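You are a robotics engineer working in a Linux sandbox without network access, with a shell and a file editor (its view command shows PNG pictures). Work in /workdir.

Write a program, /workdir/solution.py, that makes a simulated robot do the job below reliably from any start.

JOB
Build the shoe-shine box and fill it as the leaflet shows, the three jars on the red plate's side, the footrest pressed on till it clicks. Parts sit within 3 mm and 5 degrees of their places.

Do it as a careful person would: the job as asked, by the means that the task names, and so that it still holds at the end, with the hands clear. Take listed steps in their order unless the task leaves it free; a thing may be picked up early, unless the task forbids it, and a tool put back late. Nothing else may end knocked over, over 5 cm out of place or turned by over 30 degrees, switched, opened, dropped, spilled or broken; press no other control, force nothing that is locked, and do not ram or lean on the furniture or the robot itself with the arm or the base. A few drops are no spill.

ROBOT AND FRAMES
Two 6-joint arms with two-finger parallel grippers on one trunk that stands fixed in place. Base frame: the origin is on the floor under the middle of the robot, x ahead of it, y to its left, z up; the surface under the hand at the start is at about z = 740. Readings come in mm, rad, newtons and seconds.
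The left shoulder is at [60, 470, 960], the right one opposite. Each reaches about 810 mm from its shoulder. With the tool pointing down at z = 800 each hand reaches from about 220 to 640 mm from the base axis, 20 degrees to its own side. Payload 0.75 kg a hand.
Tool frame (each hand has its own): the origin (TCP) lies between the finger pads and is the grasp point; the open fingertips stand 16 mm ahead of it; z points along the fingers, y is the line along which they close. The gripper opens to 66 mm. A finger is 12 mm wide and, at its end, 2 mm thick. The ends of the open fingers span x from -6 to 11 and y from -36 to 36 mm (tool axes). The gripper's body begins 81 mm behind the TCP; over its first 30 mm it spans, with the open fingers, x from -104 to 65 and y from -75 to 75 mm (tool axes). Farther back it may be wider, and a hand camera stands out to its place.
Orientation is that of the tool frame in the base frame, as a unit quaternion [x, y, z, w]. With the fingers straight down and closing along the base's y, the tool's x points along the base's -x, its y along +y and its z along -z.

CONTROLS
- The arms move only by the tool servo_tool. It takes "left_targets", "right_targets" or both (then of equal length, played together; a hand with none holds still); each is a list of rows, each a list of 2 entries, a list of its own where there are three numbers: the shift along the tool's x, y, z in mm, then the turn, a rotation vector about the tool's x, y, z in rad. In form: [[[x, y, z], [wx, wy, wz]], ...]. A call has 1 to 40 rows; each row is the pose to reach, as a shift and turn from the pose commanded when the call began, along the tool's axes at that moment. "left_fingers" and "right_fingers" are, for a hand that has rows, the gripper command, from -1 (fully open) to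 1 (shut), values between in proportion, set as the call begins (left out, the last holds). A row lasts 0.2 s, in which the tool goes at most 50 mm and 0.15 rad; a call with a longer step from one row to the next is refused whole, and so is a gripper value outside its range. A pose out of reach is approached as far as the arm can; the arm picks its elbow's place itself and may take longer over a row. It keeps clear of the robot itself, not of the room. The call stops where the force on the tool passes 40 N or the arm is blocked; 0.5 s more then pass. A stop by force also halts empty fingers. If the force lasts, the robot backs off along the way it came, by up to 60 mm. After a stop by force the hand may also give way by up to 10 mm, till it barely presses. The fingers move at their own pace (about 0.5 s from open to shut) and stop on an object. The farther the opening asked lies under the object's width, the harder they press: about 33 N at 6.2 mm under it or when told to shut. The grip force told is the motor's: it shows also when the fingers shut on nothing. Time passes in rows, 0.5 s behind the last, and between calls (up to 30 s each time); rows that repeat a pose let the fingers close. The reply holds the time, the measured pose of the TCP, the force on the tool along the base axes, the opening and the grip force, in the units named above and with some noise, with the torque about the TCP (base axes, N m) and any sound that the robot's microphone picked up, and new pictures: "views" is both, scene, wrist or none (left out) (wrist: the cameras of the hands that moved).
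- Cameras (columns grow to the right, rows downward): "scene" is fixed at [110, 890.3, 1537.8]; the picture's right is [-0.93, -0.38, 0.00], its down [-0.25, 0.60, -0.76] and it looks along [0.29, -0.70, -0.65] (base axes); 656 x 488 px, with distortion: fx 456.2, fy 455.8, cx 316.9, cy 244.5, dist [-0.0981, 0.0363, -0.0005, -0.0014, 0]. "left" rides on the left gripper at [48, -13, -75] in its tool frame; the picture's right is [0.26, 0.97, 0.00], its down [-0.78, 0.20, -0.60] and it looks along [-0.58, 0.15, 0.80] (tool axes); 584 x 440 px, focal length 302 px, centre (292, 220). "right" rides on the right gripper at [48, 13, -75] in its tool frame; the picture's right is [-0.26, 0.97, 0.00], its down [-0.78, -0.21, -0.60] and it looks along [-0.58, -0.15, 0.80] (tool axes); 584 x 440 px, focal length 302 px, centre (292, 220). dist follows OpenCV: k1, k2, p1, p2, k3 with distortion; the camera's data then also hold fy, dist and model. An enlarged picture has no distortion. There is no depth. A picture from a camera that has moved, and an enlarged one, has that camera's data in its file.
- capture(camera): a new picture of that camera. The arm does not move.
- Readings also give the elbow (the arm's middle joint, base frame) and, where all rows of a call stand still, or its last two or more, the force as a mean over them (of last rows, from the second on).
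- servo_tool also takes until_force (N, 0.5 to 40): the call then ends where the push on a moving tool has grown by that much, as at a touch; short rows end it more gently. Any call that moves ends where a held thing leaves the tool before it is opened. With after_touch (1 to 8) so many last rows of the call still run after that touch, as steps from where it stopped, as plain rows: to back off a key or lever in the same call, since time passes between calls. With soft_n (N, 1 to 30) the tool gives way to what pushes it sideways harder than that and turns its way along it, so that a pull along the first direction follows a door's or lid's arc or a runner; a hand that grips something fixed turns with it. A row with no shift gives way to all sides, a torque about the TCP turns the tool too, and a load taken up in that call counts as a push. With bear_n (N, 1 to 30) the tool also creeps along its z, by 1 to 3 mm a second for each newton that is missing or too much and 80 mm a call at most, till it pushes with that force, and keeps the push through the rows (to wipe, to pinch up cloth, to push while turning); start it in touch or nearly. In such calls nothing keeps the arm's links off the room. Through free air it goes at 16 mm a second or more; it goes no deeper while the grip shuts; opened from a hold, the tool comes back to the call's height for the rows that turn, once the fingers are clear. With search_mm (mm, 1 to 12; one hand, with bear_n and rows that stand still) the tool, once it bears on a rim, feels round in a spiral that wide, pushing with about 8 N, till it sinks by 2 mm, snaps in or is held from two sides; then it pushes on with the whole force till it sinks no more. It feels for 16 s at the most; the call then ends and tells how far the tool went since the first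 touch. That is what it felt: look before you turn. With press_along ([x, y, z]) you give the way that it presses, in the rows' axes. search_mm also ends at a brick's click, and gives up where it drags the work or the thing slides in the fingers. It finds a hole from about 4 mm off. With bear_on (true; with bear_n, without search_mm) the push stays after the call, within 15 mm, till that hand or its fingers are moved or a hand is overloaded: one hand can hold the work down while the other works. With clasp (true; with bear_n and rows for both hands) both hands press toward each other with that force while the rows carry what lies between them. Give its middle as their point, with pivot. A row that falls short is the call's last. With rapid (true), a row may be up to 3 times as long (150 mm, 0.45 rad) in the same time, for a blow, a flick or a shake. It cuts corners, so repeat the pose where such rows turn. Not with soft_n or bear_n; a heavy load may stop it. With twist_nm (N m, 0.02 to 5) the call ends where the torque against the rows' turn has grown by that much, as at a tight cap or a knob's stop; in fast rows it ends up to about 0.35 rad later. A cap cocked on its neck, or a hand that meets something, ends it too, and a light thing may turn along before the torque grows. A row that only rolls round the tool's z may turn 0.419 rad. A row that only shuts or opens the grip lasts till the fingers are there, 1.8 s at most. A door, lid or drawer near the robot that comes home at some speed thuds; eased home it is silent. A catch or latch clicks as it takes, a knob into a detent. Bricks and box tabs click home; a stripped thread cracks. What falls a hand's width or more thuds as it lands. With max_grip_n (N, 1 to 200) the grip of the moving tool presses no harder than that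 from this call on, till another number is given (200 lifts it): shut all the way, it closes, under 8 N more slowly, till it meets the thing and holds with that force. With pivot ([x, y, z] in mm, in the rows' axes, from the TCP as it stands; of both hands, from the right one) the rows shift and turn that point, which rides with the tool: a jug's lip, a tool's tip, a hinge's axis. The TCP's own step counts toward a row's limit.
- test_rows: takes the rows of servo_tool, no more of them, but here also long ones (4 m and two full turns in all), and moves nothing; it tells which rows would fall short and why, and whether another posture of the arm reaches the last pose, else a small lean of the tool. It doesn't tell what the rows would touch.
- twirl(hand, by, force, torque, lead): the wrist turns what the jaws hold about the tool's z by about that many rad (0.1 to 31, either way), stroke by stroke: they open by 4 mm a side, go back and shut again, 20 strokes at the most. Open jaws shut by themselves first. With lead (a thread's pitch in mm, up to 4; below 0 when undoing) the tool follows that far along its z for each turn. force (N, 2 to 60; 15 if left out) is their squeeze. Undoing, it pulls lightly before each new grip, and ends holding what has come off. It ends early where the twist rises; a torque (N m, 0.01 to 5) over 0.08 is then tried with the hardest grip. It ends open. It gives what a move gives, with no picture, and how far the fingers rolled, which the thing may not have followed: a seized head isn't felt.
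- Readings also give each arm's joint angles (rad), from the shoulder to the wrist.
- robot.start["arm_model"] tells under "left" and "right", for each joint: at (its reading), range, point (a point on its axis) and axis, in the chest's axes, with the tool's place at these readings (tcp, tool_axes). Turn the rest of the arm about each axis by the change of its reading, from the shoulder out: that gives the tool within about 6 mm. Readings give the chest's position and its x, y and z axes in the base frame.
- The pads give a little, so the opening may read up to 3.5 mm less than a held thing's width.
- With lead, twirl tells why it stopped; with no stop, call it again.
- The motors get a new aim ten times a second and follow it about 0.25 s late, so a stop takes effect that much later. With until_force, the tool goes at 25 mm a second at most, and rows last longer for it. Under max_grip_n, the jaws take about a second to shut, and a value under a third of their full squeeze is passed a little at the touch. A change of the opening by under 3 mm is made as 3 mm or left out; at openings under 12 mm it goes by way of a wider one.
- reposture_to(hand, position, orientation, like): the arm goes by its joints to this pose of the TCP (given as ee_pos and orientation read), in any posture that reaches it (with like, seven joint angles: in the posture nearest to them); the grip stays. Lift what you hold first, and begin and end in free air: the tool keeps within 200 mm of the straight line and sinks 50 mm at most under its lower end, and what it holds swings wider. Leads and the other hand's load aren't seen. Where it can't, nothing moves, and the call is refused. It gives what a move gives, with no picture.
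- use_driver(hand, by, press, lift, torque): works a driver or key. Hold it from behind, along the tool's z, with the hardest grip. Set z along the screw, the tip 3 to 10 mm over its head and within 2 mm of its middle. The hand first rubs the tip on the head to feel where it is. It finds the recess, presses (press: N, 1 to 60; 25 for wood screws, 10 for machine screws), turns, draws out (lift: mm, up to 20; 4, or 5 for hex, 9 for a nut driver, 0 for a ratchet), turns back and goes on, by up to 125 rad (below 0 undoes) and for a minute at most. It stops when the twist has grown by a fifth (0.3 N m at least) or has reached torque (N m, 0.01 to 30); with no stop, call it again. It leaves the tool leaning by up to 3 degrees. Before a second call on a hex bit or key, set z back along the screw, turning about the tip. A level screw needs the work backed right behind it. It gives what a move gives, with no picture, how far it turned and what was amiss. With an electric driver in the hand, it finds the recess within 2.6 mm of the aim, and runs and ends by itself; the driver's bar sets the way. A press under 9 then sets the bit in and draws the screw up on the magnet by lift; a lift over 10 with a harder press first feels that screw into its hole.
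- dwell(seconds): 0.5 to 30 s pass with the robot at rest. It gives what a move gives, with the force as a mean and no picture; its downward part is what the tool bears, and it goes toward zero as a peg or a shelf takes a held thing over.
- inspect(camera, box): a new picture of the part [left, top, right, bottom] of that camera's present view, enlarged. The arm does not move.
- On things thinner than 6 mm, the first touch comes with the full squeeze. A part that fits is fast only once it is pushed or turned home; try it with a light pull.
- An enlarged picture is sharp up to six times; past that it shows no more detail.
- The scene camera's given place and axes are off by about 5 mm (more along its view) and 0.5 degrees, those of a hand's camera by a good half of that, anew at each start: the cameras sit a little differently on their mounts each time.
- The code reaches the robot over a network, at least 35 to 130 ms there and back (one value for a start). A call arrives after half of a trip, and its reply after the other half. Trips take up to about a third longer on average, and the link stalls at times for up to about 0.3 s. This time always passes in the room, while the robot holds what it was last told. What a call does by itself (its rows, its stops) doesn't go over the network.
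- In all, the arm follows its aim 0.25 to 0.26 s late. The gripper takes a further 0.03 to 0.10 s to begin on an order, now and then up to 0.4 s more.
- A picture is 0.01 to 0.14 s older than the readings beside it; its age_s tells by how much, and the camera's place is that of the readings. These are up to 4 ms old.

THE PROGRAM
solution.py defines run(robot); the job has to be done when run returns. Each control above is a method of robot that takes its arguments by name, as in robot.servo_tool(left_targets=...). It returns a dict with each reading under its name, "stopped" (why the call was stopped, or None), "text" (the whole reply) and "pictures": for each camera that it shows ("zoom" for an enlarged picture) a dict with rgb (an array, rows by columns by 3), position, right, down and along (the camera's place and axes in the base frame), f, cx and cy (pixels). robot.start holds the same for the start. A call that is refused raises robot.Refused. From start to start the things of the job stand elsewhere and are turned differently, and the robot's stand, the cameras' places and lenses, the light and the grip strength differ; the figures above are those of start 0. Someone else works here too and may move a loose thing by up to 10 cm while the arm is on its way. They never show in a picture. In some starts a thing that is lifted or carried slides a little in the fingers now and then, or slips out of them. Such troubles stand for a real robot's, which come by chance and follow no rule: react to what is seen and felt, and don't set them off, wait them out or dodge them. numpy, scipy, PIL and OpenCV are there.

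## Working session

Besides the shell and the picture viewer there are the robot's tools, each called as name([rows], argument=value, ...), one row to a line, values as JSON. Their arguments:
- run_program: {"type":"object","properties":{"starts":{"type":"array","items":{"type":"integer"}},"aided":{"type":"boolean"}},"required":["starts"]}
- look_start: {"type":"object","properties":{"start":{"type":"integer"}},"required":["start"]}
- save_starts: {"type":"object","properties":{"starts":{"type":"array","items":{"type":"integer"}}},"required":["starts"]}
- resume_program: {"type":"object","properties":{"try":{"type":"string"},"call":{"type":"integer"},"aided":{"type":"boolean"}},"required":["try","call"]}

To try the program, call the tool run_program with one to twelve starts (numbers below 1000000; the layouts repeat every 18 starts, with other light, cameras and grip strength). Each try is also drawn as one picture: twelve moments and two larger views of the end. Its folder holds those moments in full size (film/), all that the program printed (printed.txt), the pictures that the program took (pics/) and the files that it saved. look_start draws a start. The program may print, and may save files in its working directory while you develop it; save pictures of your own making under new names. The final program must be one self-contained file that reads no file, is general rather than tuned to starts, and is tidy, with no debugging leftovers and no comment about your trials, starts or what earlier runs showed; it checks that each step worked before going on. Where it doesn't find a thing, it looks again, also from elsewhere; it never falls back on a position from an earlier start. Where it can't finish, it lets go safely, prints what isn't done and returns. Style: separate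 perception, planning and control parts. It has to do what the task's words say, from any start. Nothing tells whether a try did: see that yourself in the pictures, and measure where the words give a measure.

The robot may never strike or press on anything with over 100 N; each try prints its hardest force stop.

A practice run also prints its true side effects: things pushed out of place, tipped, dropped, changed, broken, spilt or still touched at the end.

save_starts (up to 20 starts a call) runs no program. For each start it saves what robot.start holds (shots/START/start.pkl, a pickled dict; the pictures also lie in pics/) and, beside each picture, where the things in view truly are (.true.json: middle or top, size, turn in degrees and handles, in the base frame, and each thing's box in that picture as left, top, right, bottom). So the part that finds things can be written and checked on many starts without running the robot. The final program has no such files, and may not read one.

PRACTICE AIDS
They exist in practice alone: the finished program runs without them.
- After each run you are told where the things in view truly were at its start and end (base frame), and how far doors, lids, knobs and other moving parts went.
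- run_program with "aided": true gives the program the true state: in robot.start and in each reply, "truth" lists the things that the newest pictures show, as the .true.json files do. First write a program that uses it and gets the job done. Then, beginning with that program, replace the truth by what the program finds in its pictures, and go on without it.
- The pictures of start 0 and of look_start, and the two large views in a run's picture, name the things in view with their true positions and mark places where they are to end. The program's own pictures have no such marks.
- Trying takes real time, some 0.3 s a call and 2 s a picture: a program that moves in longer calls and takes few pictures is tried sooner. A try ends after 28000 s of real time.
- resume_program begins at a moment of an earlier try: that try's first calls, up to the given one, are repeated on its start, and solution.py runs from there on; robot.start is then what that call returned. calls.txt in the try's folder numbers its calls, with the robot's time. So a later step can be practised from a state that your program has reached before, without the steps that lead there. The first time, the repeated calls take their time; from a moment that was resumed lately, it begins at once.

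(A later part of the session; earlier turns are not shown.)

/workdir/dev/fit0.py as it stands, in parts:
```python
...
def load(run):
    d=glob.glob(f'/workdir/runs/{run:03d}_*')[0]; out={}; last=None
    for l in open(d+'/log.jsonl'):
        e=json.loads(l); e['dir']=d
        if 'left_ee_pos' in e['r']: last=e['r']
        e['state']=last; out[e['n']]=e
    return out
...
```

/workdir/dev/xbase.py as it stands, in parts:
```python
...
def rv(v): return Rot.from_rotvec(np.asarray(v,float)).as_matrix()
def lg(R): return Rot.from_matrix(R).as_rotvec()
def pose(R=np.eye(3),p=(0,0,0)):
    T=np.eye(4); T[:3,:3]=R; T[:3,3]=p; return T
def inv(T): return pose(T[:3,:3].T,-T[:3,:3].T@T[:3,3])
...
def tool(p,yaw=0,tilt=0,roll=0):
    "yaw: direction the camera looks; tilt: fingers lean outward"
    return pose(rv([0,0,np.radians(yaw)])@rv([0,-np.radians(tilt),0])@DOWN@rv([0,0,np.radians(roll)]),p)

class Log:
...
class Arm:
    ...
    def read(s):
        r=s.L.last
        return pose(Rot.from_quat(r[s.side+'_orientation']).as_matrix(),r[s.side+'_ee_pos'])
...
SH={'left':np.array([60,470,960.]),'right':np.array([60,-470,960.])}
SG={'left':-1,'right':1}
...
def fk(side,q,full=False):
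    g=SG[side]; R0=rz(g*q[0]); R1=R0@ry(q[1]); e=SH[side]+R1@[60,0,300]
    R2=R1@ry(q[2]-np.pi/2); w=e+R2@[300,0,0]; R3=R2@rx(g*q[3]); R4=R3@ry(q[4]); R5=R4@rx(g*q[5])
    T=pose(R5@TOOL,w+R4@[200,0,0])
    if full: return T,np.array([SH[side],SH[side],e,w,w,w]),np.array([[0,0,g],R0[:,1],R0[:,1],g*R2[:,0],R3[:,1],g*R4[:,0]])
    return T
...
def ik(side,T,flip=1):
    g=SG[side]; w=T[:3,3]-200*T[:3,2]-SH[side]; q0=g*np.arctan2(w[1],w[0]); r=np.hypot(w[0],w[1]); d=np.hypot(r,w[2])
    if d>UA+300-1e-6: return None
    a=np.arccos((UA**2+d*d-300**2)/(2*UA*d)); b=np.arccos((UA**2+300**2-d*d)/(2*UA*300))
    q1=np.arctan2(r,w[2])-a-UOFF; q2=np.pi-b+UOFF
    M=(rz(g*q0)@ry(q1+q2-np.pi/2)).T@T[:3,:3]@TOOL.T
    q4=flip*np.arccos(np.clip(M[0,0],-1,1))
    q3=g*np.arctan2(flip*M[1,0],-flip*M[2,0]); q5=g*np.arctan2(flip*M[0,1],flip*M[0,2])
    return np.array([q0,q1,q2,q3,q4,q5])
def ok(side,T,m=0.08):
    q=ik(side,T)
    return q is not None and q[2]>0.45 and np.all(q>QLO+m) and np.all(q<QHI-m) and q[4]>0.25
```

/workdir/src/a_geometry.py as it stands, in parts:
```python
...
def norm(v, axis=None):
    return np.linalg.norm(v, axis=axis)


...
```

```bash
cd /workdir && cat > /tmp/t.py <<'E'
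exec(open('/workdir/dev/xbase.py').read())
np.set_printoptions(suppress=True,linewidth=220,precision=2)
def tau(side,q,F,M):
    T,P,A=fk(side,q,True); return np.cross(A,T[:3,3]-P)@F/1000+A@M
for st in (17,12):
    out=pickle.load(open(f'/workdir/runs/011_start{st}/out.pkl','rb'))
    lag=np.array([o[1]-ik('right',o[2]) for o in out]); t=np.array([-tau('right',o[1],o[3],o[4]) for o in out])
    for j in range(6):
        k,b=np.polyfit(lag[:,j],t[:,j],1); print(st,j,'kp %.0f'%k,'centre %.1f'%(-b/k*1000),'res Nm %.3f'%np.std(t[:,j]-k*lag[:,j]-b),'tau range',t[:,j].min().round(2),t[:,j].max().round(2),'lag',(lag[:,j].min()*1000).round(1),(lag[:,j].max()*1000).round(1))
    print(np.c_[lag[66:124:2,1]*1000,t[66:124:2,1]].T)
    print(np.c_[lag[124:182:2,2]*1000,t[124:182:2,2]].T)
import glob
for run in (6,7,10):
  L=[json.loads(l) for l in open(glob.glob(f'/workdir/runs/{run:03d}_*')[0]+'/log.jsonl')]
  for h in('left','right'):
    rd=lambda s:pose(Rot.from_quat(s[h+'_orientation']).as_matrix(),s[h+'_ee_pos'])
    cmd=rd(L[0]['r'])
    for e in L[1:]:
        if e['call']=='servo_tool' and h+'_targets' in e['kw']:
            rows=e['kw'][h+'_targets']; cmd=cmd@pose(rv(rows[-1][1]),rows[-1][0]); q=ik(h,rd(e['r'])); qc=ik(h,cmd)
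            if run==7 or run==10:
                t=-tau(h,q,np.array(e['r'][h+'_ft_force']),np.array(e['r'][h+'_wrist_torque']))
                print(run,e['n'],h,q,'lag',((qc-q)*1000).round(0),'tau',t)
E
python /tmp/t.py
```

```text
17 0 kp 12 centre -4.5 res Nm 0.294 tau range -0.78 0.75 lag -4.4 5.1
17 1 kp 47 centre -1.6 res Nm 0.655 tau range -2.2 1.6 lag -38.0 9.0
17 2 kp 39 centre 12.7 res Nm 1.295 tau range -3.25 2.37 lag -10.4 12.0
17 3 kp 9 centre 5.4 res Nm 0.103 tau range -0.27 0.23 lag -0.2 8.9
17 4 kp 34 centre 5.6 res Nm 0.733 tau range -1.84 1.22 lag -15.4 8.4
17 5 kp 0 centre 4.3 res Nm 0.027 tau range -0.07 0.06 lag -8.1 6.5
[[-38.04 -35.57 -35.44 -35.27 -34.21 -34.29 -34.73 -35.6  -35.67 -34.4  -35.09 -35.   -34.31 -34.43 -33.89   7.14   7.16   7.59   7.94   8.5    7.93   7.49   2.65   3.62   3.6    4.5    4.18   4.52   5.08]
 [ -1.9   -1.87  -2.06  -2.15  -1.78  -1.79  -2.15  -2.16  -1.43  -0.66  -1.23  -1.53  -1.37  -1.3   -1.54   0.66   1.05   0.46   0.14   0.96   0.2    1.49   0.4    0.89   0.93   1.46   0.79   0.74   0.57]]
[[-2.36 -0.76 -0.1  -1.21 -1.89 -1.88  1.78 -0.36  1.56  0.9  -0.08  0.01  0.55 -0.04 -0.29 -3.4  -3.15 -3.39 -4.49 -2.32 -1.52 -1.41 -0.88 -1.51 -2.29 -1.97 -3.89 -3.63 -1.04]
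 [-2.13 -1.87 -1.56 -2.67 -2.41 -3.25 -3.25 -2.43 -2.25 -1.49 -1.96  0.15 -1.04 -0.66 -1.24  1.23  0.41  1.81  0.36 -0.52 -0.1   1.39  1.71  1.11  1.58  1.57  0.5  -2.6  -0.71]]
12 0 kp 52 centre 0.1 res Nm 0.267 tau range -0.69 0.91 lag -5.3 3.4
12 1 kp 52 centre -0.8 res Nm 0.552 tau range -2.27 1.78 lag -29.2 12.5
12 2 kp 39 centre 3.7 res Nm 1.098 tau range -3.53 2.24 lag -7.1 9.4
12 3 kp 0 centre 332.1 res Nm 0.094 tau range -0.25 0.28 lag -5.5 5.4
12 4 kp 46 centre 1.2 res Nm 0.580 tau range -1.94 1.18 lag -11.7 7.3
12 5 kp 0 centre 18.7 res Nm 0.022 tau range -0.1 0.07 lag -6.7 3.9
[[-29.25 -29.17 -28.03 -28.78 -27.72 -27.75 -29.21 -28.44 -28.57 -26.3  -27.12 -27.79 -27.8  -27.06 -28.23  10.4    8.32   9.     9.34   9.02   9.7    8.76  10.1   11.78  10.1   10.33  10.3   11.09   9.57]
 [ -1.12  -1.9   -2.01  -2.18  -1.38  -1.52  -1.12  -1.42  -1.09  -0.79  -1.08  -1.67  -1.76  -1.04  -0.49   0.49   0.29   0.27   0.7    0.76   0.76   1.47   1.19   0.99   0.66   1.41   0.9    0.19   0.44]]
[[-7.12 -3.8  -4.57 -2.06 -1.2  -0.7  -1.12 -4.07 -2.89 -3.14 -3.57 -3.62 -3.5  -2.32 -6.99  0.16 -1.98 -0.41 -1.73  0.27  0.01 -2.05 -3.04 -1.48 -2.26 -2.65 -0.12 -0.37 -0.1 ]
 [-3.53 -2.79 -3.04 -2.45 -2.43 -0.74 -1.32 -1.14 -1.26 -1.11 -1.38 -1.42 -1.63 -2.1   1.3   1.88  1.48  2.24  2.18  0.24  0.61  2.24  1.73  1.68  0.81  0.03  0.01 -0.2   0.04]]
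7 1 left [ 0.15 -0.08  1.97  0.99  1.26 -1.75] lag [  6.   6. -14. -11.   0.  13.] tau [-1.39  0.02 -1.97  0.63 -1.08  0.02]
7 11 left [ 0.34 -0.11  1.78  0.25  1.22 -0.76] lag [ 11.   3.  -9. -18.   2.  11.] tau [-0.02 -0.76 -2.14  0.25 -0.9   0.  ]
7 12 left [ 0.25  0.13  1.86 -0.15  1.21 -1.09] lag [  1.   6.  11. -21.  -4.  11.] tau [ 0.08  0.75  0.75  0.06 -0.08 -0.03]
7 15 left [0.38 0.4  1.47 0.02 1.69 0.02] lag [  3.  15. -18. -10.  14.  11.] tau [-0.05 -0.47 -2.49  0.08 -1.28  0.04]
7 18 left [-0.03 -0.    1.84 -0.25  1.37 -1.37] lag [  5. -15.  -7. -18.   5.   9.] tau [-0.42 -0.22  1.99 -0.05  1.22 -0.05]
7 21 left [0.34 0.14 1.73 0.17 1.35 0.99] lag [ 11.   8.  -2. -11.   2.  15.] tau [-0.05  0.92  1.27 -0.09  0.2   0.04]
7 24 left [0.6  0.43 1.47 0.01 1.24 1.82] lag [  6.  13. -11.  -9.  -1.   8.] tau [ 0.04 -0.47 -2.46 -0.06 -1.79 -0.  ]
7 27 left [ 0.37  0.23  1.54 -0.15  1.43  1.79] lag [  7. -20.  -4. -18.   6.  13.] tau [-0.7  -0.18  1.97 -0.24  1.7   0.01]
7 30 left [ 0.22 -0.06  1.79  0.01  1.42  1.09] lag [ 13. -19.   7. -14.   0.  12.] tau [ 0.02  0.07  2.31  0.02  1.71 -0.02]
7 33 left [ 0.05 -0.07  1.69  0.02  1.52  0.05] lag [  8.   3. -14. -16.   9.   9.] tau [-0.22 -1.04 -2.12 -0.06 -0.64  0.  ]
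7 34 left [-0.5   0.3   1.4   0.02  1.46 -1.38] lag [  8.  -3. -23. -22.  13.   9.] tau [-0.04 -0.96 -3.14  0.07 -1.88 -0.01]
7 35 left [-0.71  0.37  1.42  0.21  1.54 -2.3 ] lag [  5.  -5. -16. -14.   3.   6.] tau [-0.37 -0.52 -2.25  0.17 -1.27 -0.  ]
7 38 left [-0.57  0.07  1.81  0.11  1.32 -1.83] lag [  6. -36.  11. -21. -15.  14.] tau [ 0.26 -0.38  2.17 -0.06  1.48  0.01]
7 41 left [ 0.05 -0.21  1.86  0.02  1.51  0.06] lag [ 16. -15. -13. -21.   9.  13.] tau [ 0.19 -1.   -1.03  0.09  0.25  0.02]
7 61 left [0.7  0.28 1.73 0.01 1.13 0.7 ] lag [  3.  22. -21.  -7.   4.   2.] tau [-0.23 -0.32 -2.35 -0.11 -1.63  0.01]
7 62 left [0.62 0.4  1.93 0.   0.79 0.62] lag [-8. 16. -3. -4.  4. -6.] tau [-0.16  1.47  1.54  0.05  0.3   0.05]
7 63 left [0.62 0.47 1.94 0.01 0.72 0.61] lag [-4. 20. -7. -7.  4.  1.] tau [-0.22  1.16  0.82  0.    0.01  0.05]
7 65 left [0.73 0.55 1.78 0.01 0.8  0.72] lag [  2.  15. -12.  -9.   8.   9.] tau [-0.18 -0.24 -2.42 -0.05 -1.3   0.  ]
7 67 left [0.71 0.32 1.66 0.01 1.18 0.71] lag [  2. -29. -13.  -9.  20.   5.] tau [-0.17 -1.56 -0.91 -0.1   0.21 -0.01]
7 2 right [ 0.85  0.17  1.55 -0.    1.41  0.85] lag [  3.  15. -22.   3.  13.   4.] tau [ 0.04 -0.71 -2.85 -0.04 -1.5  -0.01]
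7 4 right [ 0.86  0.18  1.53 -0.    1.42 -0.71] lag [-1.  5. -1.  4.  0. -8.] tau [-0.08  0.26 -0.72 -0.01 -0.6  -0.02]
7 6 right [ 0.86  0.18  1.53 -0.    1.42 -0.71] lag [-2.  4. -1.  4.  0. -8.] tau [-0.11  0.04 -0.67 -0.01 -0.44  0.03]
7 8 right [ 0.86  0.18  1.53 -0.01  1.43  0.07] lag [-2.  5.  1.  8. -3.  0.] tau [ 0.05 -1.   -3.18  0.07 -1.64  0.05]
7 10 right [ 0.56 -0.11  1.75 -0.    1.51  0.38] lag [  3. -19.   7.   4.   6.  10.] tau [-0.29  0.3   2.81 -0.11  1.84  0.05]
7 42 right [ 1.    0.08  1.88 -0.26  1.04  1.13] lag [ 7. 15. -9.  5.  4. -1.] tau [ 0.61  0.67  0.26  0.2  -0.35 -0.03]
7 45 right [ 0.49  0.24  1.51 -0.    1.38 -0.03] lag [-2. 16. -9.  4.  1. -2.] tau [-0.05 -0.9  -3.09  0.04 -1.67 -0.  ]
7 48 right [ 0.14  0.24  1.62  0.17  1.2  -1.13] lag [-2.  5.  9. -1. -6. -7.] tau [-0.21  0.56 -0.15 -0.   -0.5   0.03]
7 51 right [0.67 0.15 1.81 0.13 1.58 0.3 ] lag [ -2. -12.   8.   7.  14.  -4.] tau [0.41 0.21 1.68 0.22 1.15 0.05]
7 54 right [ 0.27 -0.39  2.37  0.    1.16 -1.13] lag [-7. -7.  2. -2. -1. -4.] tau [-0.14  0.35  2.89 -0.04  1.36 -0.  ]
7 57 right [ 1.28 -0.04  2.15 -0.22  1.05  1.74] lag [  5.   7. -13.  15.   7.  -4.] tau [ 0.55 -0.39 -2.6  -0.06 -1.27 -0.02]
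7 60 right [ 0.56 -0.15  1.76 -0.    1.53  0.39] lag [ 2. 15. -1.  5. -6. -1.] tau [-0.13 -1.04 -3.1   0.03 -1.23  0.01]
10 1 left [ 0.24 -0.24  1.71  0.01  1.69  0.24] lag [ 12. -15.   8.  -8.   1.  11.] tau [ 0.   -0.01  2.12  0.03  1.5  -0.01]
10 22 left [ 0.55  0.37  1.69 -0.1   0.56  0.19] lag [  6.  16. -15. -12.  -0.   6.] tau [ 0.55  0.48 -1.55  0.   -1.14 -0.08]
10 24 left [ 0.57  0.58  1.35 -0.06  0.86  0.17] lag [  5.  15. -13.  -2.   4.  -1.] tau [ 0.03 -0.93 -3.19  0.01 -1.9   0.03]
10 2 right [-0.46 -0.48  1.92  0.02  1.72 -0.46] lag [ 19.  -5. -18. -17.   8.  17.] tau [-0.25 -0.93 -1.45 -0.16  0.15 -0.03]
10 11 right [ 1.44 -0.3   2.14 -0.46  1.27  1.58] lag [ -8.  17.  -9.   4. -15.  -8.] tau [ 0.96 -0.32 -2.34 -0.1  -1.54  0.02]
10 12 right [ 1.44  0.02  2.41 -0.67  0.76  1.95] lag [ -1.  67.  18. -38. -59.  55.] tau [-0.82  2.81  1.85  0.03 -0.55 -0.  ]
10 15 right [ 1.44 -0.28  2.11 -0.46  1.3   1.56] lag [ -3.  -3.  20.   6. -37.  14.] tau [-0.24 -1.3  -1.37 -0.49  0.25 -0.03]
10 16 right [-0.55 -0.3   2.12  0.42  1.51 -2.01] lag [ 11.  17.  21. -14. -48.  -4.] tau [-0.66 -0.31 -2.11  0.02 -0.73 -0.07]
10 17 right [-0.54  0.03  2.41  0.54  0.93 -2.32] lag [  3.  51.  14.   5. -58. -21.] tau [ 0.24  1.    1.38 -0.18  0.    0.04]
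10 20 right [-0.54 -0.28  2.12  0.42  1.5  -2.01] lag [ 10.  -7.  18. -15. -44.  -0.] tau [-0.17 -1.09 -1.16  0.18  0.44  0.04]
10 21 right [ 0.27 -0.36  1.76  0.01  1.74  0.28] lag [ 13.  11.  38.  -8. -40.   7.] tau [ 0.03 -0.14 -2.16 -0.01 -0.96 -0.01]
```

```bash
cd /workdir && python - <<'E'
import json
L=[json.loads(l) for l in open('runs/010_start12/log.jsonl')]
for n in (12,17): print({k:v for k,v in L[n]['r'].items() if not k.startswith('left') and k not in('text','pics')})
print(L[0]['r']['arm_model']['right'])
E
cat runs/010_start12/printed.txt; pip list 2>/dev/null | head -30
```

```text
{'stopped': None, 't': 10.1, 'right_ee_pos': [181.9, -207.5, 852.0], 'right_orientation': [0.003, 0.975, 0.007, 0.222], 'right_ft_force': [-4.0, 0.0, 12.1], 'right_wrist_torque': [-0.47, 0.08, -0.23], 'right_finger_gap': 65.9, 'right_grasp_force': 0.1, 'right_joint angles': [1.435, 0.021, 0.0, 2.407, -0.67, 0.756, 1.946], 'right_elbow': [69.1, -405.0, 1259.0], 'right hand out of reach, approached as far as the arm can': "row 5 (row 5: the arm would meet the robot's body; short by 14.0 mm and 0.0 rad)", "right joints allow a turn about the tool's z of": [0.0, 0.0], 'chest position': [0.0, 0.0, 960.1], 'chest axes': [[1.0, 0.0, 0.0], [0.0, 1.0, 0.0], [0.0, 0.0, 1.0]]}
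{'stopped': None, 't': 16.5, 'right_ee_pos': [302.5, -518.6, 847.0], 'right_orientation': [-0.628, 0.746, 0.139, 0.175], 'right_ft_force': [1.5, -1.8, 4.0], 'right_wrist_torque': [0.14, 0.13, 0.12], 'right_finger_gap': 65.9, 'right_grasp_force': 0.0, 'right_joint angles': [-0.536, 0.037, 0.0, 2.412, 0.539, 0.927, -2.314], 'right_elbow': [121.1, -506.0, 1258.0], "right joints allow a turn about the tool's z of": [5.236, -0.698], 'chest position': [0.0, 0.0, 960.1], 'chest axes': [[1.0, 0.0, 0.0], [0.0, 1.0, 0.0], [0.0, 0.0, 1.0]]}
{'at': [0.74264, 0.27559, 0.0, 1.46887, 0.0, 1.40988, 0.74072], 'range': [[-3.05433, 3.05433], [-1.81514, 1.22173], [0.0, 0.0], [0.03491, 3.10669], [-3.05433, 3.05433], [-1.8326, 2.19911], [-3.05433, 3.05433]], 'point': [[60.0, -470.0, -48.1], [60.0, -470.0, 0.0], [60.0, -470.0, 0.0], [162.3, -376.1, 272.5], [307.5, -242.8, 237.9], [380.0, -176.2, 220.7], [379.1, -177.1, 115.9]], 'axis': [[0.0, 0.0, 1.0], [-0.6762, 0.7367, 0.0], [0.0, 0.0, 0.0], [-0.6762, 0.7367, 0.0], [0.7256, 0.6661, -0.1727], [-0.6762, 0.7367, 0.0], [-0.0093, -0.0086, -0.9999]], 'slides': [False, False, False, False, False, False, False], 'tcp': [378.3, -178.0, 20.9], 'tool_axes': [[-1.0, -0.001, 0.0085], [-0.0011, 1.0, -0.0086], [-0.0085, -0.0086, -0.9999]]}
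1 left t 2.0 stop None cmd [ 330.  400. 1100.] err [ 3.9  0.8 -1.9] [0.34 0.46 0.  ] F [6.6, -1.7, 2.8] gap 65.9
2 right t 5.0 stop None cmd [ 250. -560. 1100.] err [-0.7 -0.4 -6.3] [-1.26  0.34  0.  ] F [0.4, 1.3, -5.4] gap 65.9
11 right t 8.5 stop None cmd [ 180. -210. 1000.] err [-1.7 -5.3  2.3] [ 0.27 -0.29  0.17] F [0.4, -6.6, -1.4] gap 65.9
12 right t 10.1 stop None cmd [ 180. -210.  830.] err [ 1.9  2.5 22. ] [-0.71 -0.65  0.51] F [-4.0, 0.0, 12.1] gap 65.9
15 right t 11.8 stop None cmd [ 180. -210. 1000.] err [ 0.9 -1.7  5.9] [ 1.16 -0.43 -0.61] F [-0.6, 0.3, -5.4] gap 65.9
16 right t 14.8 stop None cmd [ 300. -520. 1000.] err [-2.8  2.1 12.4] [ 0.01 -1.1  -0.01] F [-3.9, 4.3, -3.5] gap 65.9
17 right t 16.5 stop None cmd [ 300. -520.  830.] err [ 2.5  1.4 17. ] [ 0.63 -0.81 -0.32] F [1.5, -1.8, 4.0] gap 65.9
20 right t 18.3 stop None cmd [ 300. -520. 1000.] err [-1.6  2.   5.9] [-1.13 -1.65  0.34] F [0.7, 0.8, -5.5] gap 65.9
21 right t 21.4 stop None cmd [ 300. -400. 1100.] err [-3.1 -2.5 13.9] [-0.57 -0.34  0.23] F [-5.6, -1.7, -5.1] gap 65.9
22 left t 24.0 stop None cmd [520. 200. 900.] err [-2.4  3.5  3.1] [ 0.21  0.   -0.55] F [-5.3, 4.1, 1.9] gap 65.9
24 left t 25.3 stop None cmd [540. 170. 880.] err [-0.3  3.2  3.9] [ 0.03 -0.31 -0.38] F [-9.2, 5.8, -0.5] gap 65.9
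```

```bash
cd /workdir
cat > dev/e8.py <<'E'
def run(robot):
    L=Log(robot); A={s:Arm(L,s) for s in('left','right')}; rng=np.random.default_rng(int(robot.start['left_ee_pos'][0]*10)); out=[]
    for s,a in A.items():
        T=tool((330,-SG[s]*430,1080),0); q=ik(s,T)
        x=L('reposture_to',hand=s,position=T[:3,3].tolist(),orientation=Rot.from_matrix(T[:3,:3]).as_quat().tolist(),like=np.insert(q,2,0).tolist()); a.cmd=T
        print(x['t'],x['stopped'],(q-ik(s,a.read()))*1000)
    def go(s,q,step=40,hold=1):
        a=A[s]; q0=ik(s,a.cmd); T=fk(s,q); D=inv(a.cmd)@T
        n=int(max(np.linalg.norm(D[:3,3])/step*1.3,np.abs(q-q0).sum()/0.13))+1
        for c in range(0,n,18):
            Ts=[inv(a.cmd)@fk(s,q0+(q-q0)*k/n) for k in range(c+1,min(c+18,n)+1)]
            if c+18>=n: Ts+=Ts[-1:]*hold
            x=L('servo_tool',**{s+'_targets':[[t[:3,3].tolist(),lg(t[:3,:3]).tolist()] for t in Ts]}); a.cmd=a.cmd@Ts[-1]
            if any('reach' in k for k in x): print(x['text'])
        return x
    for s,a in A.items():
        for k in range(16):
            while 1:
                r=rng.uniform(330,720); az=SG[s]*rng.uniform(0.1,0.9); p=SH[s]+[r*np.cos(az),r*np.sin(az),0]; p[2]=rng.uniform(930,990)
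                if p[0]<280 or p[0]>540: continue
                T=tool(p,np.degrees(az)+rng.uniform(-50,50),rng.uniform(0,45))
                if ok(s,T,0.15) and ik(s,T)[2]>0.6: break
            q=ik(s,T); go(s,q); sg=rng.choice([-1,1],6)
            for u in (1,-1):
                q=q+u*sg*[.025,.06,.045,.025,.035,.03]; go(s,q,step=8,hold=0); out.append((s,q.copy(),u*sg,ik(s,a.read()),0))
                go(s,q,hold=1); out.append((s,q.copy(),u*sg,ik(s,a.read()),1))
        go(s,ik(s,tool((330,-SG[s]*430,1080),0)))
    pickle.dump(out,open('out.pkl','wb'))
E
sed -i 's/R4@\[200,0,0\]/R4@[199.8,0,0]/; s/T\[:3,3\]-200\*T/T[:3,3]-199.8*T/' dev/xbase.py; cat dev/xbase.py dev/e8.py > solution.py
```

```text
(no output)
```

run_program(starts=[17,12,3,5,7,9], aided=true)

```text
start 17: the program crashed; ended at 100 s after 52 calls; force stops 0; side effects: none; picture: runs/012_start17/film.png
truly, at the start (base frame, mm): box floor middle [455.0, 80.0, 750.0], turned -90.0 degrees; long green panel middle [448.0, 487.0, 769.0], turned 3.0 degrees; short green panel middle [452.0, 407.0, 769.0], turned 3.0 degrees; slotted divider middle [456.0, 327.0, 769.0], turned 3.0 degrees; brown rail middle [289.0, 232.0, 746.0], turned -8.0 degrees; long green panel middle [450.0, 447.0, 769.0], turned 3.0 degrees; short green panel middle [454.0, 367.0, 769.0], turned 3.0 degrees; slotted divider middle [458.0, 287.0, 769.0], turned 3.0 degrees; brown rail middle [287.0, -29.0, 746.0], turned 0.0 degrees; handle board middle [446.0, 527.0, 813.0], turned 3.0 degrees; corner post middle [635.0, -155.0, 775.0], turned -103.0 degrees; corner post middle [565.0, -280.0, 775.0], turned 42.0 degrees; corner post middle [546.0, -356.0, 775.0], turned -65.0 degrees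; corner post middle [574.0, -108.0, 775.0], turned -107.0 degrees; black cream jar middle [475.0, -326.0, 771.0], turned -27.0 degrees; brown cream jar middle [662.0, -69.0, 771.0], turned 178.0 degrees
truly, at the end (base frame, mm): box floor middle [455.0, 80.0, 750.0], turned -90.0 degrees; long green panel middle [448.0, 487.0, 769.0], turned 3.0 degrees; short green panel middle [452.0, 407.0, 769.0], turned 3.0 degrees; slotted divider middle [456.0, 327.0, 769.0], turned 3.0 degrees; brown rail middle [289.0, 232.0, 746.0], turned -8.0 degrees; long green panel middle [450.0, 447.0, 769.0], turned 3.0 degrees; short green panel middle [454.0, 367.0, 769.0], turned 3.0 degrees; slotted divider middle [458.0, 287.0, 769.0], turned 3.0 degrees; brown rail middle [287.0, -29.0, 746.0], turned 0.0 degrees; handle board middle [446.0, 527.0, 813.0], turned 3.0 degrees; corner post middle [635.0, -155.0, 775.0], turned -103.0 degrees; corner post middle [565.0, -280.0, 775.0], turned 42.0 degrees; corner post middle [546.0, -356.0, 775.0], turned -65.0 degrees; corner post middle [574.0, -108.0, 775.0], turned -107.0 degrees; black cream jar middle [475.0, -326.0, 771.0], turned -27.0 degrees; brown cream jar middle [662.0, -69.0, 771.0], turned 178.0 degrees
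1.8 None [ -6.18706103 -23.14460651  -0.85629255   0.24073625  -0.32771295
 -10.17784557]
3.0 None [ -2.89468165 -30.21247015   2.80445609   0.69101266   5.05894459
  -0.87128226]
Traceback (most recent call last):
  File "solution.py", line 107, in run
    q=q+u*sg*[.025,.06,.045,.025,.035,.03]; go(s,q,step=8,hold=0); out.append((s,q.copy(),u*sg,ik(s,a.read()),0))
                                            ~~^^^^^^^^^^^^^^^^^^^
  File "solution.py", line 95, in go
    x=L('servo_tool',**{s+'_targets':[[t[:3,3].tolist(),lg(t[:3,:3]).tolist()] for t in Ts]}); a.cmd=a.cmd@Ts[-1]
  File "solution.py", line 24, in __call__
    r=getattr(s.r,name)(**kw); s.n+=1; s.rec(name,kw,r)
Refused: row 1 steps farther than a row can; nothing moved

start 12: the program crashed; ended at 120 s after 56 calls; force stops 0; side effects: none; picture: runs/012_start12/film.png
truly, at the start (base frame, mm): box floor middle [484.0, 142.0, 750.0], turned 81.0 degrees; long green panel middle [438.0, 560.0, 769.0], turned 5.0 degrees; short green panel middle [445.0, 480.0, 769.0], turned 5.0 degrees; slotted divider middle [452.0, 401.0, 769.0], turned 5.0 degrees; brown rail middle [278.0, 281.0, 746.0], turned 2.0 degrees; long green panel middle [442.0, 520.0, 769.0], turned 5.0 degrees; short green panel middle [449.0, 440.0, 769.0], turned 5.0 degrees; slotted divider middle [456.0, 361.0, 769.0], turned 5.0 degrees; brown rail middle [272.0, 48.0, 746.0], turned -1.0 degrees; handle board middle [434.0, 600.0, 813.0], turned 5.0 degrees; corner post middle [488.0, -88.0, 754.0], turned 64.0 degrees; corner post middle [682.0, -104.0, 775.0], turned -47.0 degrees; corner post middle [534.0, -68.0, 775.0], turned 144.0 degrees; corner post middle [531.0, -331.0, 775.0], turned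 99.0 degrees; black cream jar middle [413.0, -357.0, 771.0], turned 54.0 degrees; brown cream jar middle [597.0, -217.0, 771.0], turned 178.0 degrees
truly, at the end (base frame, mm): box floor middle [484.0, 142.0, 750.0], turned 81.0 degrees; long green panel middle [438.0, 560.0, 769.0], turned 5.0 degrees; short green panel middle [445.0, 480.0, 769.0], turned 5.0 degrees; slotted divider middle [452.0, 401.0, 769.0], turned 5.0 degrees; brown rail middle [278.0, 281.0, 746.0], turned 2.0 degrees; long green panel middle [442.0, 520.0, 769.0], turned 5.0 degrees; short green panel middle [449.0, 440.0, 769.0], turned 5.0 degrees; slotted divider middle [456.0, 361.0, 769.0], turned 5.0 degrees; brown rail middle [272.0, 48.0, 746.0], turned -1.0 degrees; handle board middle [434.0, 600.0, 813.0], turned 5.0 degrees; corner post middle [488.0, -88.0, 754.0], turned 64.0 degrees; corner post middle [682.0, -104.0, 775.0], turned -47.0 degrees; corner post middle [534.0, -68.0, 775.0], turned 144.0 degrees; corner post middle [531.0, -331.0, 775.0], turned 99.0 degrees; black cream jar middle [413.0, -357.0, 771.0], turned 54.0 degrees; brown cream jar middle [597.0, -217.0, 771.0], turned 178.0 degrees
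1.5 None [ -3.85351593 -24.50032108   1.49995565  -4.67051268   5.50189019
  -2.02092594]
3.0 None [ -3.42486332 -27.04200943   2.21628307  -2.68331804   7.02711456
  -1.51655178]
Traceback (most recent call last):
  File "solution.py", line 107, in run
    q=q+u*sg*[.025,.06,.045,.025,.035,.03]; go(s,q,step=8,hold=0); out.append((s,q.copy(),u*sg,ik(s,a.read()),0))
                                            ~~^^^^^^^^^^^^^^^^^^^
  File "solution.py", line 95, in go
    x=L('servo_tool',**{s+'_targets':[[t[:3,3].tolist(),lg(t[:3,:3]).tolist()] for t in Ts]}); a.cmd=a.cmd@Ts[-1]
  File "solution.py", line 24, in __call__
    r=getattr(s.r,name)(**kw); s.n+=1; s.rec(name,kw,r)
Refused: row 1 steps farther than a row can; nothing moved

start 3: the program crashed; ended at 106 s after 54 calls; force stops 0; side effects: none; picture: runs/012_start3/film.png
truly, at the start (base frame, mm): box floor middle [459.0, 93.0, 750.0], turned -93.0 degrees; long green panel middle [534.0, 482.0, 769.0], turned -5.0 degrees; short green panel middle [526.0, 403.0, 769.0], turned -5.0 degrees; slotted divider middle [519.0, 323.0, 769.0], turned -5.0 degrees; brown rail middle [291.0, 248.0, 746.0], turned 7.0 degrees; long green panel middle [530.0, 443.0, 769.0], turned -5.0 degrees; short green panel middle [523.0, 363.0, 769.0], turned -5.0 degrees; slotted divider middle [516.0, 283.0, 769.0], turned -5.0 degrees; brown rail middle [279.0, -32.0, 746.0], turned -3.0 degrees; handle board middle [537.0, 522.0, 813.0], turned -5.0 degrees; corner post middle [528.0, -214.0, 775.0], turned 62.0 degrees; corner post middle [732.0, -292.0, 775.0], turned -57.0 degrees; corner post middle [396.0, -400.0, 775.0], turned -3.0 degrees; corner post middle [664.0, -217.0, 775.0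], turned -39.0 degrees; black cream jar middle [482.0, -393.0, 771.0], turned 9.0 degrees; white cream jar middle [663.0, -415.0, 771.0], turned 174.0 degrees
truly, at the end (base frame, mm): box floor middle [459.0, 93.0, 750.0], turned -93.0 degrees; long green panel middle [534.0, 482.0, 769.0], turned -5.0 degrees; short green panel middle [526.0, 403.0, 769.0], turned -5.0 degrees; slotted divider middle [519.0, 323.0, 769.0], turned -5.0 degrees; brown rail middle [291.0, 248.0, 746.0], turned 7.0 degrees; long green panel middle [530.0, 443.0, 769.0], turned -5.0 degrees; short green panel middle [523.0, 363.0, 769.0], turned -5.0 degrees; slotted divider middle [516.0, 283.0, 769.0], turned -5.0 degrees; brown rail middle [279.0, -32.0, 746.0], turned -3.0 degrees; handle board middle [537.0, 522.0, 813.0], turned -5.0 degrees; corner post middle [528.0, -214.0, 775.0], turned 62.0 degrees; corner post middle [732.0, -292.0, 775.0], turned -57.0 degrees; corner post middle [396.0, -400.0, 775.0], turned -3.0 degrees; corner post middle [664.0, -217.0, 775.0], turned -39.0 degrees; black cream jar middle [482.0, -393.0, 771.0], turned 9.0 degrees; white cream jar middle [663.0, -415.0, 771.0], turned 174.0 degrees
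1.8 None [-5.49830535e+00 -2.73859700e+01  4.75076022e+00 -2.44253628e-02
 -3.66914182e+00 -7.49929661e+00]
2.9 None [ -4.51794487 -26.84803733   1.36604122  -0.74184711   7.38690363
  -4.5429168 ]
Traceback (most recent call last):
  File "solution.py", line 105, in run
    q=ik(s,T); go(s,q); sg=rng.choice([-1,1],6)
               ~~^^^^^
  File "solution.py", line 95, in go
    x=L('servo_tool',**{s+'_targets':[[t[:3,3].tolist(),lg(t[:3,:3]).tolist()] for t in Ts]}); a.cmd=a.cmd@Ts[-1]
  File "solution.py", line 24, in __call__
    r=getattr(s.r,name)(**kw); s.n+=1; s.rec(name,kw,r)
Refused: row 1 steps farther than a row can; nothing moved

start 5: the program crashed; ended at 105 s after 55 calls; force stops 0; side effects: none; picture: runs/012_start5/film.png
truly, at the start (base frame, mm): box floor middle [476.0, 136.0, 750.0], turned -88.0 degrees; long green panel middle [487.0, 530.0, 769.0], turned 0.0 degrees; short green panel middle [487.0, 450.0, 769.0], turned 0.0 degrees; slotted divider middle [487.0, 370.0, 769.0], turned 0.0 degrees; brown rail middle [308.0, 358.0, 746.0], turned -19.0 degrees; long green panel middle [487.0, 490.0, 769.0], turned 0.0 degrees; short green panel middle [487.0, 410.0, 769.0], turned 0.0 degrees; slotted divider middle [487.0, 330.0, 769.0], turned 0.0 degrees; brown rail middle [321.0, 97.0, 746.0], turned 9.0 degrees; handle board middle [486.0, 570.0, 813.0], turned 0.0 degrees; corner post middle [571.0, -307.0, 775.0], turned 168.0 degrees; corner post middle [451.0, -234.0, 775.0], turned -87.0 degrees; corner post middle [455.0, -66.0, 775.0], turned -47.0 degrees; corner post middle [590.0, -379.0, 775.0], turned -58.0 degrees; black cream jar middle [770.0, -304.0, 771.0], turned -119.0 degrees; brown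 cream jar middle [639.0, -145.0, 771.0], turned 168.0 degrees
truly, at the end (base frame, mm): box floor middle [476.0, 136.0, 750.0], turned -88.0 degrees; long green panel middle [487.0, 530.0, 769.0], turned 0.0 degrees; short green panel middle [487.0, 450.0, 769.0], turned 0.0 degrees; slotted divider middle [487.0, 370.0, 769.0], turned 0.0 degrees; brown rail middle [308.0, 358.0, 746.0], turned -19.0 degrees; long green panel middle [487.0, 490.0, 769.0], turned 0.0 degrees; short green panel middle [487.0, 410.0, 769.0], turned 0.0 degrees; slotted divider middle [487.0, 330.0, 769.0], turned 0.0 degrees; brown rail middle [321.0, 97.0, 746.0], turned 9.0 degrees; handle board middle [486.0, 570.0, 813.0], turned 0.0 degrees; corner post middle [571.0, -307.0, 775.0], turned 168.0 degrees; corner post middle [451.0, -234.0, 775.0], turned -87.0 degrees; corner post middle [455.0, -66.0, 775.0], turned -47.0 degrees; corner post middle [590.0, -379.0, 775.0], turned -58.0 degrees; black cream jar middle [770.0, -304.0, 771.0], turned -119.0 degrees; brown cream jar middle [639.0, -145.0, 771.0], turned 168.0 degrees
1.4 None [ -1.68372929 -24.47185144  -0.83682964  -2.3573942    9.48346156
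   0.23918232]
3.1 None [ -7.13822955 -26.3014526    3.82501599   0.88133182   2.10008879
  -7.10490996]
Traceback (most recent call last):
  File "solution.py", line 105, in run
    q=ik(s,T); go(s,q); sg=rng.choice([-1,1],6)
               ~~^^^^^
  File "solution.py", line 95, in go
    x=L('servo_tool',**{s+'_targets':[[t[:3,3].tolist(),lg(t[:3,:3]).tolist()] for t in Ts]}); a.cmd=a.cmd@Ts[-1]
  File "solution.py", line 24, in __call__
    r=getattr(s.r,name)(**kw); s.n+=1; s.rec(name,kw,r)
Refused: row 1 steps farther than a row can; nothing moved

start 7: the program crashed; ended at 103 s after 54 calls; force stops 0; side effects: none; picture: runs/012_start7/film.png
truly, at the start (base frame, mm): box floor middle [438.0, -13.0, 750.0], turned -92.0 degrees; long green panel middle [402.0, 384.0, 769.0], turned 4.0 degrees; short green panel middle [408.0, 305.0, 769.0], turned 4.0 degrees; slotted divider middle [413.0, 225.0, 769.0], turned 4.0 degrees; brown rail middle [289.0, 130.0, 746.0], turned 1.0 degrees; long green panel middle [405.0, 345.0, 769.0], turned 4.0 degrees; short green panel middle [411.0, 265.0, 769.0], turned 4.0 degrees; slotted divider middle [416.0, 185.0, 769.0], turned 4.0 degrees; brown rail middle [298.0, -92.0, 746.0], turned 1.0 degrees; handle board middle [399.0, 424.0, 813.0], turned 4.0 degrees; corner post middle [581.0, -137.0, 775.0], turned -3.0 degrees; corner post middle [505.0, -209.0, 775.0], turned 68.0 degrees; corner post middle [736.0, -369.0, 775.0], turned -42.0 degrees; corner post middle [547.0, -366.0, 775.0], turned 136.0 degrees; black cream jar middle [475.0, -397.0, 771.0], turned -131.0 degrees; brown cream jar middle [478.0, -294.0, 771.0], turned 36.0 degrees
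truly, at the end (base frame, mm): box floor middle [438.0, -13.0, 750.0], turned -92.0 degrees; long green panel middle [402.0, 384.0, 769.0], turned 4.0 degrees; short green panel middle [408.0, 305.0, 769.0], turned 4.0 degrees; slotted divider middle [413.0, 225.0, 769.0], turned 4.0 degrees; brown rail middle [289.0, 130.0, 746.0], turned 1.0 degrees; long green panel middle [405.0, 345.0, 769.0], turned 4.0 degrees; short green panel middle [411.0, 265.0, 769.0], turned 4.0 degrees; slotted divider middle [416.0, 185.0, 769.0], turned 4.0 degrees; brown rail middle [298.0, -92.0, 746.0], turned 1.0 degrees; handle board middle [399.0, 424.0, 813.0], turned 4.0 degrees; corner post middle [581.0, -137.0, 775.0], turned -3.0 degrees; corner post middle [505.0, -209.0, 775.0], turned 68.0 degrees; corner post middle [736.0, -369.0, 775.0], turned -42.0 degrees; corner post middle [547.0, -366.0, 775.0], turned 136.0 degrees; black cream jar middle [475.0, -397.0, 771.0], turned -131.0 degrees; brown cream jar middle [478.0, -294.0, 771.0], turned 36.0 degrees
1.8 None [ -5.48810062 -29.6341949    4.25391426   2.58942181   2.72506426
  -5.3947698 ]
2.9 None [ -2.76830034 -24.40457284   3.41113358  -0.72841709   2.89780615
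  -4.79608729]
Traceback (most recent call last):
  File "solution.py", line 107, in run
    q=q+u*sg*[.025,.06,.045,.025,.035,.03]; go(s,q,step=8,hold=0); out.append((s,q.copy(),u*sg,ik(s,a.read()),0))
                                            ~~^^^^^^^^^^^^^^^^^^^
  File "solution.py", line 95, in go
    x=L('servo_tool',**{s+'_targets':[[t[:3,3].tolist(),lg(t[:3,:3]).tolist()] for t in Ts]}); a.cmd=a.cmd@Ts[-1]
  File "solution.py", line 24, in __call__
    r=getattr(s.r,name)(**kw); s.n+=1; s.rec(name,kw,r)
Refused: row 1 steps farther than a row can; nothing moved

start 9: the program crashed; ended at 116 s after 56 calls; force stops 0; side effects: none; picture: runs/012_start9/film.png
truly, at the start (base frame, mm): box floor middle [457.0, 85.0, 750.0], turned -95.0 degrees; long green panel middle [444.0, 502.0, 769.0], turned 11.0 degrees; short green panel middle [460.0, 424.0, 769.0], turned 11.0 degrees; slotted divider middle [476.0, 345.0, 769.0], turned 11.0 degrees; brown rail middle [305.0, 263.0, 746.0], turned -2.0 degrees; long green panel middle [452.0, 463.0, 769.0], turned 11.0 degrees; short green panel middle [468.0, 385.0, 769.0], turned 11.0 degrees; slotted divider middle [484.0, 306.0, 769.0], turned 11.0 degrees; brown rail middle [301.0, 0.0, 746.0], turned -7.0 degrees; handle board middle [436.0, 542.0, 813.0], turned 11.0 degrees; corner post middle [660.0, -281.0, 775.0], turned 124.0 degrees; corner post middle [549.0, -221.0, 775.0], turned -11.0 degrees; corner post middle [574.0, -329.0, 775.0], turned -15.0 degrees; corner post middle [473.0, -339.0, 775.0], turned 177.0 degrees; black cream jar middle [365.0, -396.0, 771.0], turned 106.0 degrees; brown cream jar middle [470.0, -165.0, 771.0], turned 155.0 degrees
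truly, at the end (base frame, mm): box floor middle [457.0, 85.0, 750.0], turned -95.0 degrees; long green panel middle [444.0, 502.0, 769.0], turned 11.0 degrees; short green panel middle [460.0, 424.0, 769.0], turned 11.0 degrees; slotted divider middle [476.0, 345.0, 769.0], turned 11.0 degrees; brown rail middle [305.0, 263.0, 746.0], turned -2.0 degrees; long green panel middle [452.0, 463.0, 769.0], turned 11.0 degrees; short green panel middle [468.0, 385.0, 769.0], turned 11.0 degrees; slotted divider middle [484.0, 306.0, 769.0], turned 11.0 degrees; brown rail middle [301.0, 0.0, 746.0], turned -7.0 degrees; handle board middle [436.0, 542.0, 813.0], turned 11.0 degrees; corner post middle [660.0, -281.0, 775.0], turned 124.0 degrees; corner post middle [549.0, -221.0, 775.0], turned -11.0 degrees; corner post middle [574.0, -329.0, 775.0], turned -15.0 degrees; corner post middle [473.0, -339.0, 775.0], turned 177.0 degrees; black cream jar middle [365.0, -396.0, 771.0], turned 106.0 degrees; brown cream jar middle [470.0, -165.0, 771.0], turned 155.0 degrees
1.8 None [ -2.07770212 -26.52101885   1.94232506  -1.8620466   -1.43015829
  -0.14943018]
3.2 None [ -1.18414922 -27.46667847   5.56273657  -3.27528905   0.14963764
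  -3.31210385]
Traceback (most recent call last):
  File "solution.py", line 107, in run
    q=q+u*sg*[.025,.06,.045,.025,.035,.03]; go(s,q,step=8,hold=0); out.append((s,q.copy(),u*sg,ik(s,a.read()),0))
                                            ~~^^^^^^^^^^^^^^^^^^^
  File "solution.py", line 95, in go
    x=L('servo_tool',**{s+'_targets':[[t[:3,3].tolist(),lg(t[:3,:3]).tolist()] for t in Ts]}); a.cmd=a.cmd@Ts[-1]
  File "solution.py", line 24, in __call__
    r=getattr(s.r,name)(**kw); s.n+=1; s.rec(name,kw,r)
Refused: row 1 steps farther than a row can; nothing moved
```

```bash
cd /workdir && cat > /tmp/t.py <<'E'
exec(open('/workdir/dev/xbase.py').read())
np.set_printoptions(suppress=True,linewidth=220,precision=1)
import glob
def grav(side,q):
    T,P,A=fk(side,q,True); e,w=P[2],P[3]; m=[(0.8,(P[0]+e)/2,2),(0.8,(e+w)/2,4),(0.8,w+T[:3,2]*90,6)]
    return np.array([sum(A[j]@np.cross(c-P[j],[0,0,-9.81*mm])/1000 for mm,c,k in m if j<k) for j in range(6)])
h='left'; ALL=[]
for d in sorted(glob.glob('/workdir/runs/012_*')):
    L=[json.loads(l) for l in open(d+'/log.jsonl')]
    rd=lambda s:pose(Rot.from_quat(s[h+'_orientation']).as_matrix(),s[h+'_ee_pos'])
    cmd=tool((330,430,1080),0); qp=ik(h,cmd); D=[]; sg=np.zeros(6); stat=[]
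    for e in L[3:]:
        rows=e['kw'][h+'_targets']; cmd=cmd@pose(rv(rows[-1][1]),rows[-1][0]); q=ik(h,rd(e['r'])); qc=ik(h,cmd); dq=qc-qp; qp=qc
        still=len(rows)==2 and np.abs(dq).max()<0.01
        if still: stat.append(np.abs(rows[-1][0]).max())
        if not still: sg=np.sign(dq)
        elif e['n']<40: D.append(np.r_[(qc-q)*1000,sg,grav(h,q)])
    D=np.array(D); ALL.append(D); print(d[-7:],len(D),'size of "still" rows',['%.0e'%s for s in stat[::4]])
    for j in range(6):
        s=D[:,6+j]; print('  j',j,'+ %.1f±%.1f  - %.1f±%.1f'%(D[s>0,j].mean(),D[s>0,j].std(),D[s<0,j].mean(),D[s<0,j].std()),end='')
    print()
D=np.vstack(ALL)
for j in range(6):
    s,g=D[:,6+j],D[:,12+j]; A=np.c_[s*0+1,s,g,s*np.abs(g)]; x=np.linalg.lstsq(A,D[:,j],rcond=None)[0]; print(j,x.round(2),'res',np.std(D[:,j]-A@x).round(2),'g',g.min().round(2),g.max().round(2))
E
python /tmp/t.py
```

```text
start12 12 size of "still" rows ['1e-13', '7e-12', '5e-08', '2e-04', '2e-01']
  j 0 + 3.4±1.2  - -1.1±1.7  j 1 + -5.5±3.1  - -40.6±11.0  j 2 + -0.3±3.3  - -10.9±5.9  j 3 + 1.0±2.4  - -4.7±3.5  j 4 + -1.4±5.1  - -3.2±3.6  j 5 + 3.0±3.8  - 1.4±3.3
start17 13 size of "still" rows ['6e-14', '3e-11', '1e-07', '1e-04', '1e+00']
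  j 0 + 2.4±2.4  - -3.0±2.6  j 1 + -2.5±3.1  - -35.4±5.3  j 2 + -2.1±3.1  - -15.3±3.5  j 3 + 4.9±2.4  - -3.3±1.6  j 4 + 2.8±2.9  - -2.7±2.6  j 5 + 1.9±3.2  - -2.5±4.0
_start3 13 size of "still" rows ['0e+00', '3e-11', '7e-08', '1e-04', '5e-01']
  j 0 + 2.3±1.9  - -2.9±1.2  j 1 + -3.6±3.9  - -40.2±7.4  j 2 + 1.4±2.2  - -15.5±3.5  j 3 + 2.7±4.3  - -3.2±2.4  j 4 + 4.3±2.3  - -4.5±3.5  j 5 + 2.3±5.5  - -1.5±4.9
_start5 14 size of "still" rows ['1e-13', '1e-11', '3e-08', '5e-05', '4e-02']
  j 0 + 2.6±2.8  - -2.2±1.7  j 1 + -2.7±3.0  - -39.9±9.0  j 2 + 1.0±3.7  - -11.5±2.2  j 3 + 1.7±4.9  - -1.1±5.8  j 4 + 2.7±3.3  - -6.3±2.6  j 5 + 1.5±8.3  - -1.4±6.4
_start7 13 size of "still" rows ['6e-14', '1e-11', '1e-08', '4e-05', '7e-02']
  j 0 + 2.2±1.4  - -4.1±3.7  j 1 + 1.2±1.9  - -37.3±5.5  j 2 + 0.4±3.5  - -12.2±5.3  j 3 + 2.4±2.8  - -2.6±1.6  j 4 + 2.6±5.2  - -4.0±3.8  j 5 + 4.5±2.9  - -4.0±5.0
_start9 13 size of "still" rows ['1e-13', '5e-11', '4e-08', '9e-05', '4e-01']
  j 0 + 2.2±0.6  - -2.3±0.9  j 1 + -1.6±2.9  - -38.9±6.6  j 2 + -0.4±2.8  - -11.5±2.7  j 3 + 3.3±1.5  - -1.9±4.2  j 4 + 1.6±3.4  - -4.8±2.6  j 5 + 1.0±3.8  - -2.6±2.7
0 [-0.   2.5  0.   0. ] res 2.13 g 0.0 0.0
1 [-3.8 10.8 -3.   1.3] res 2.45 g 2.97 9.31
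2 [-8.6 14.7  0.6 -2.3] res 3.94 g 3.03 4.02
3 [ 0.   1.7 -5.3  9.4] res 3.43 g -0.26 0.31
4 [  0.7   4.9 -10.4  -9.8] res 3.35 g -0.03 0.49
5 [ 0.3  2.  -0.  -0. ] res 4.99 g -0.0 0.0
```

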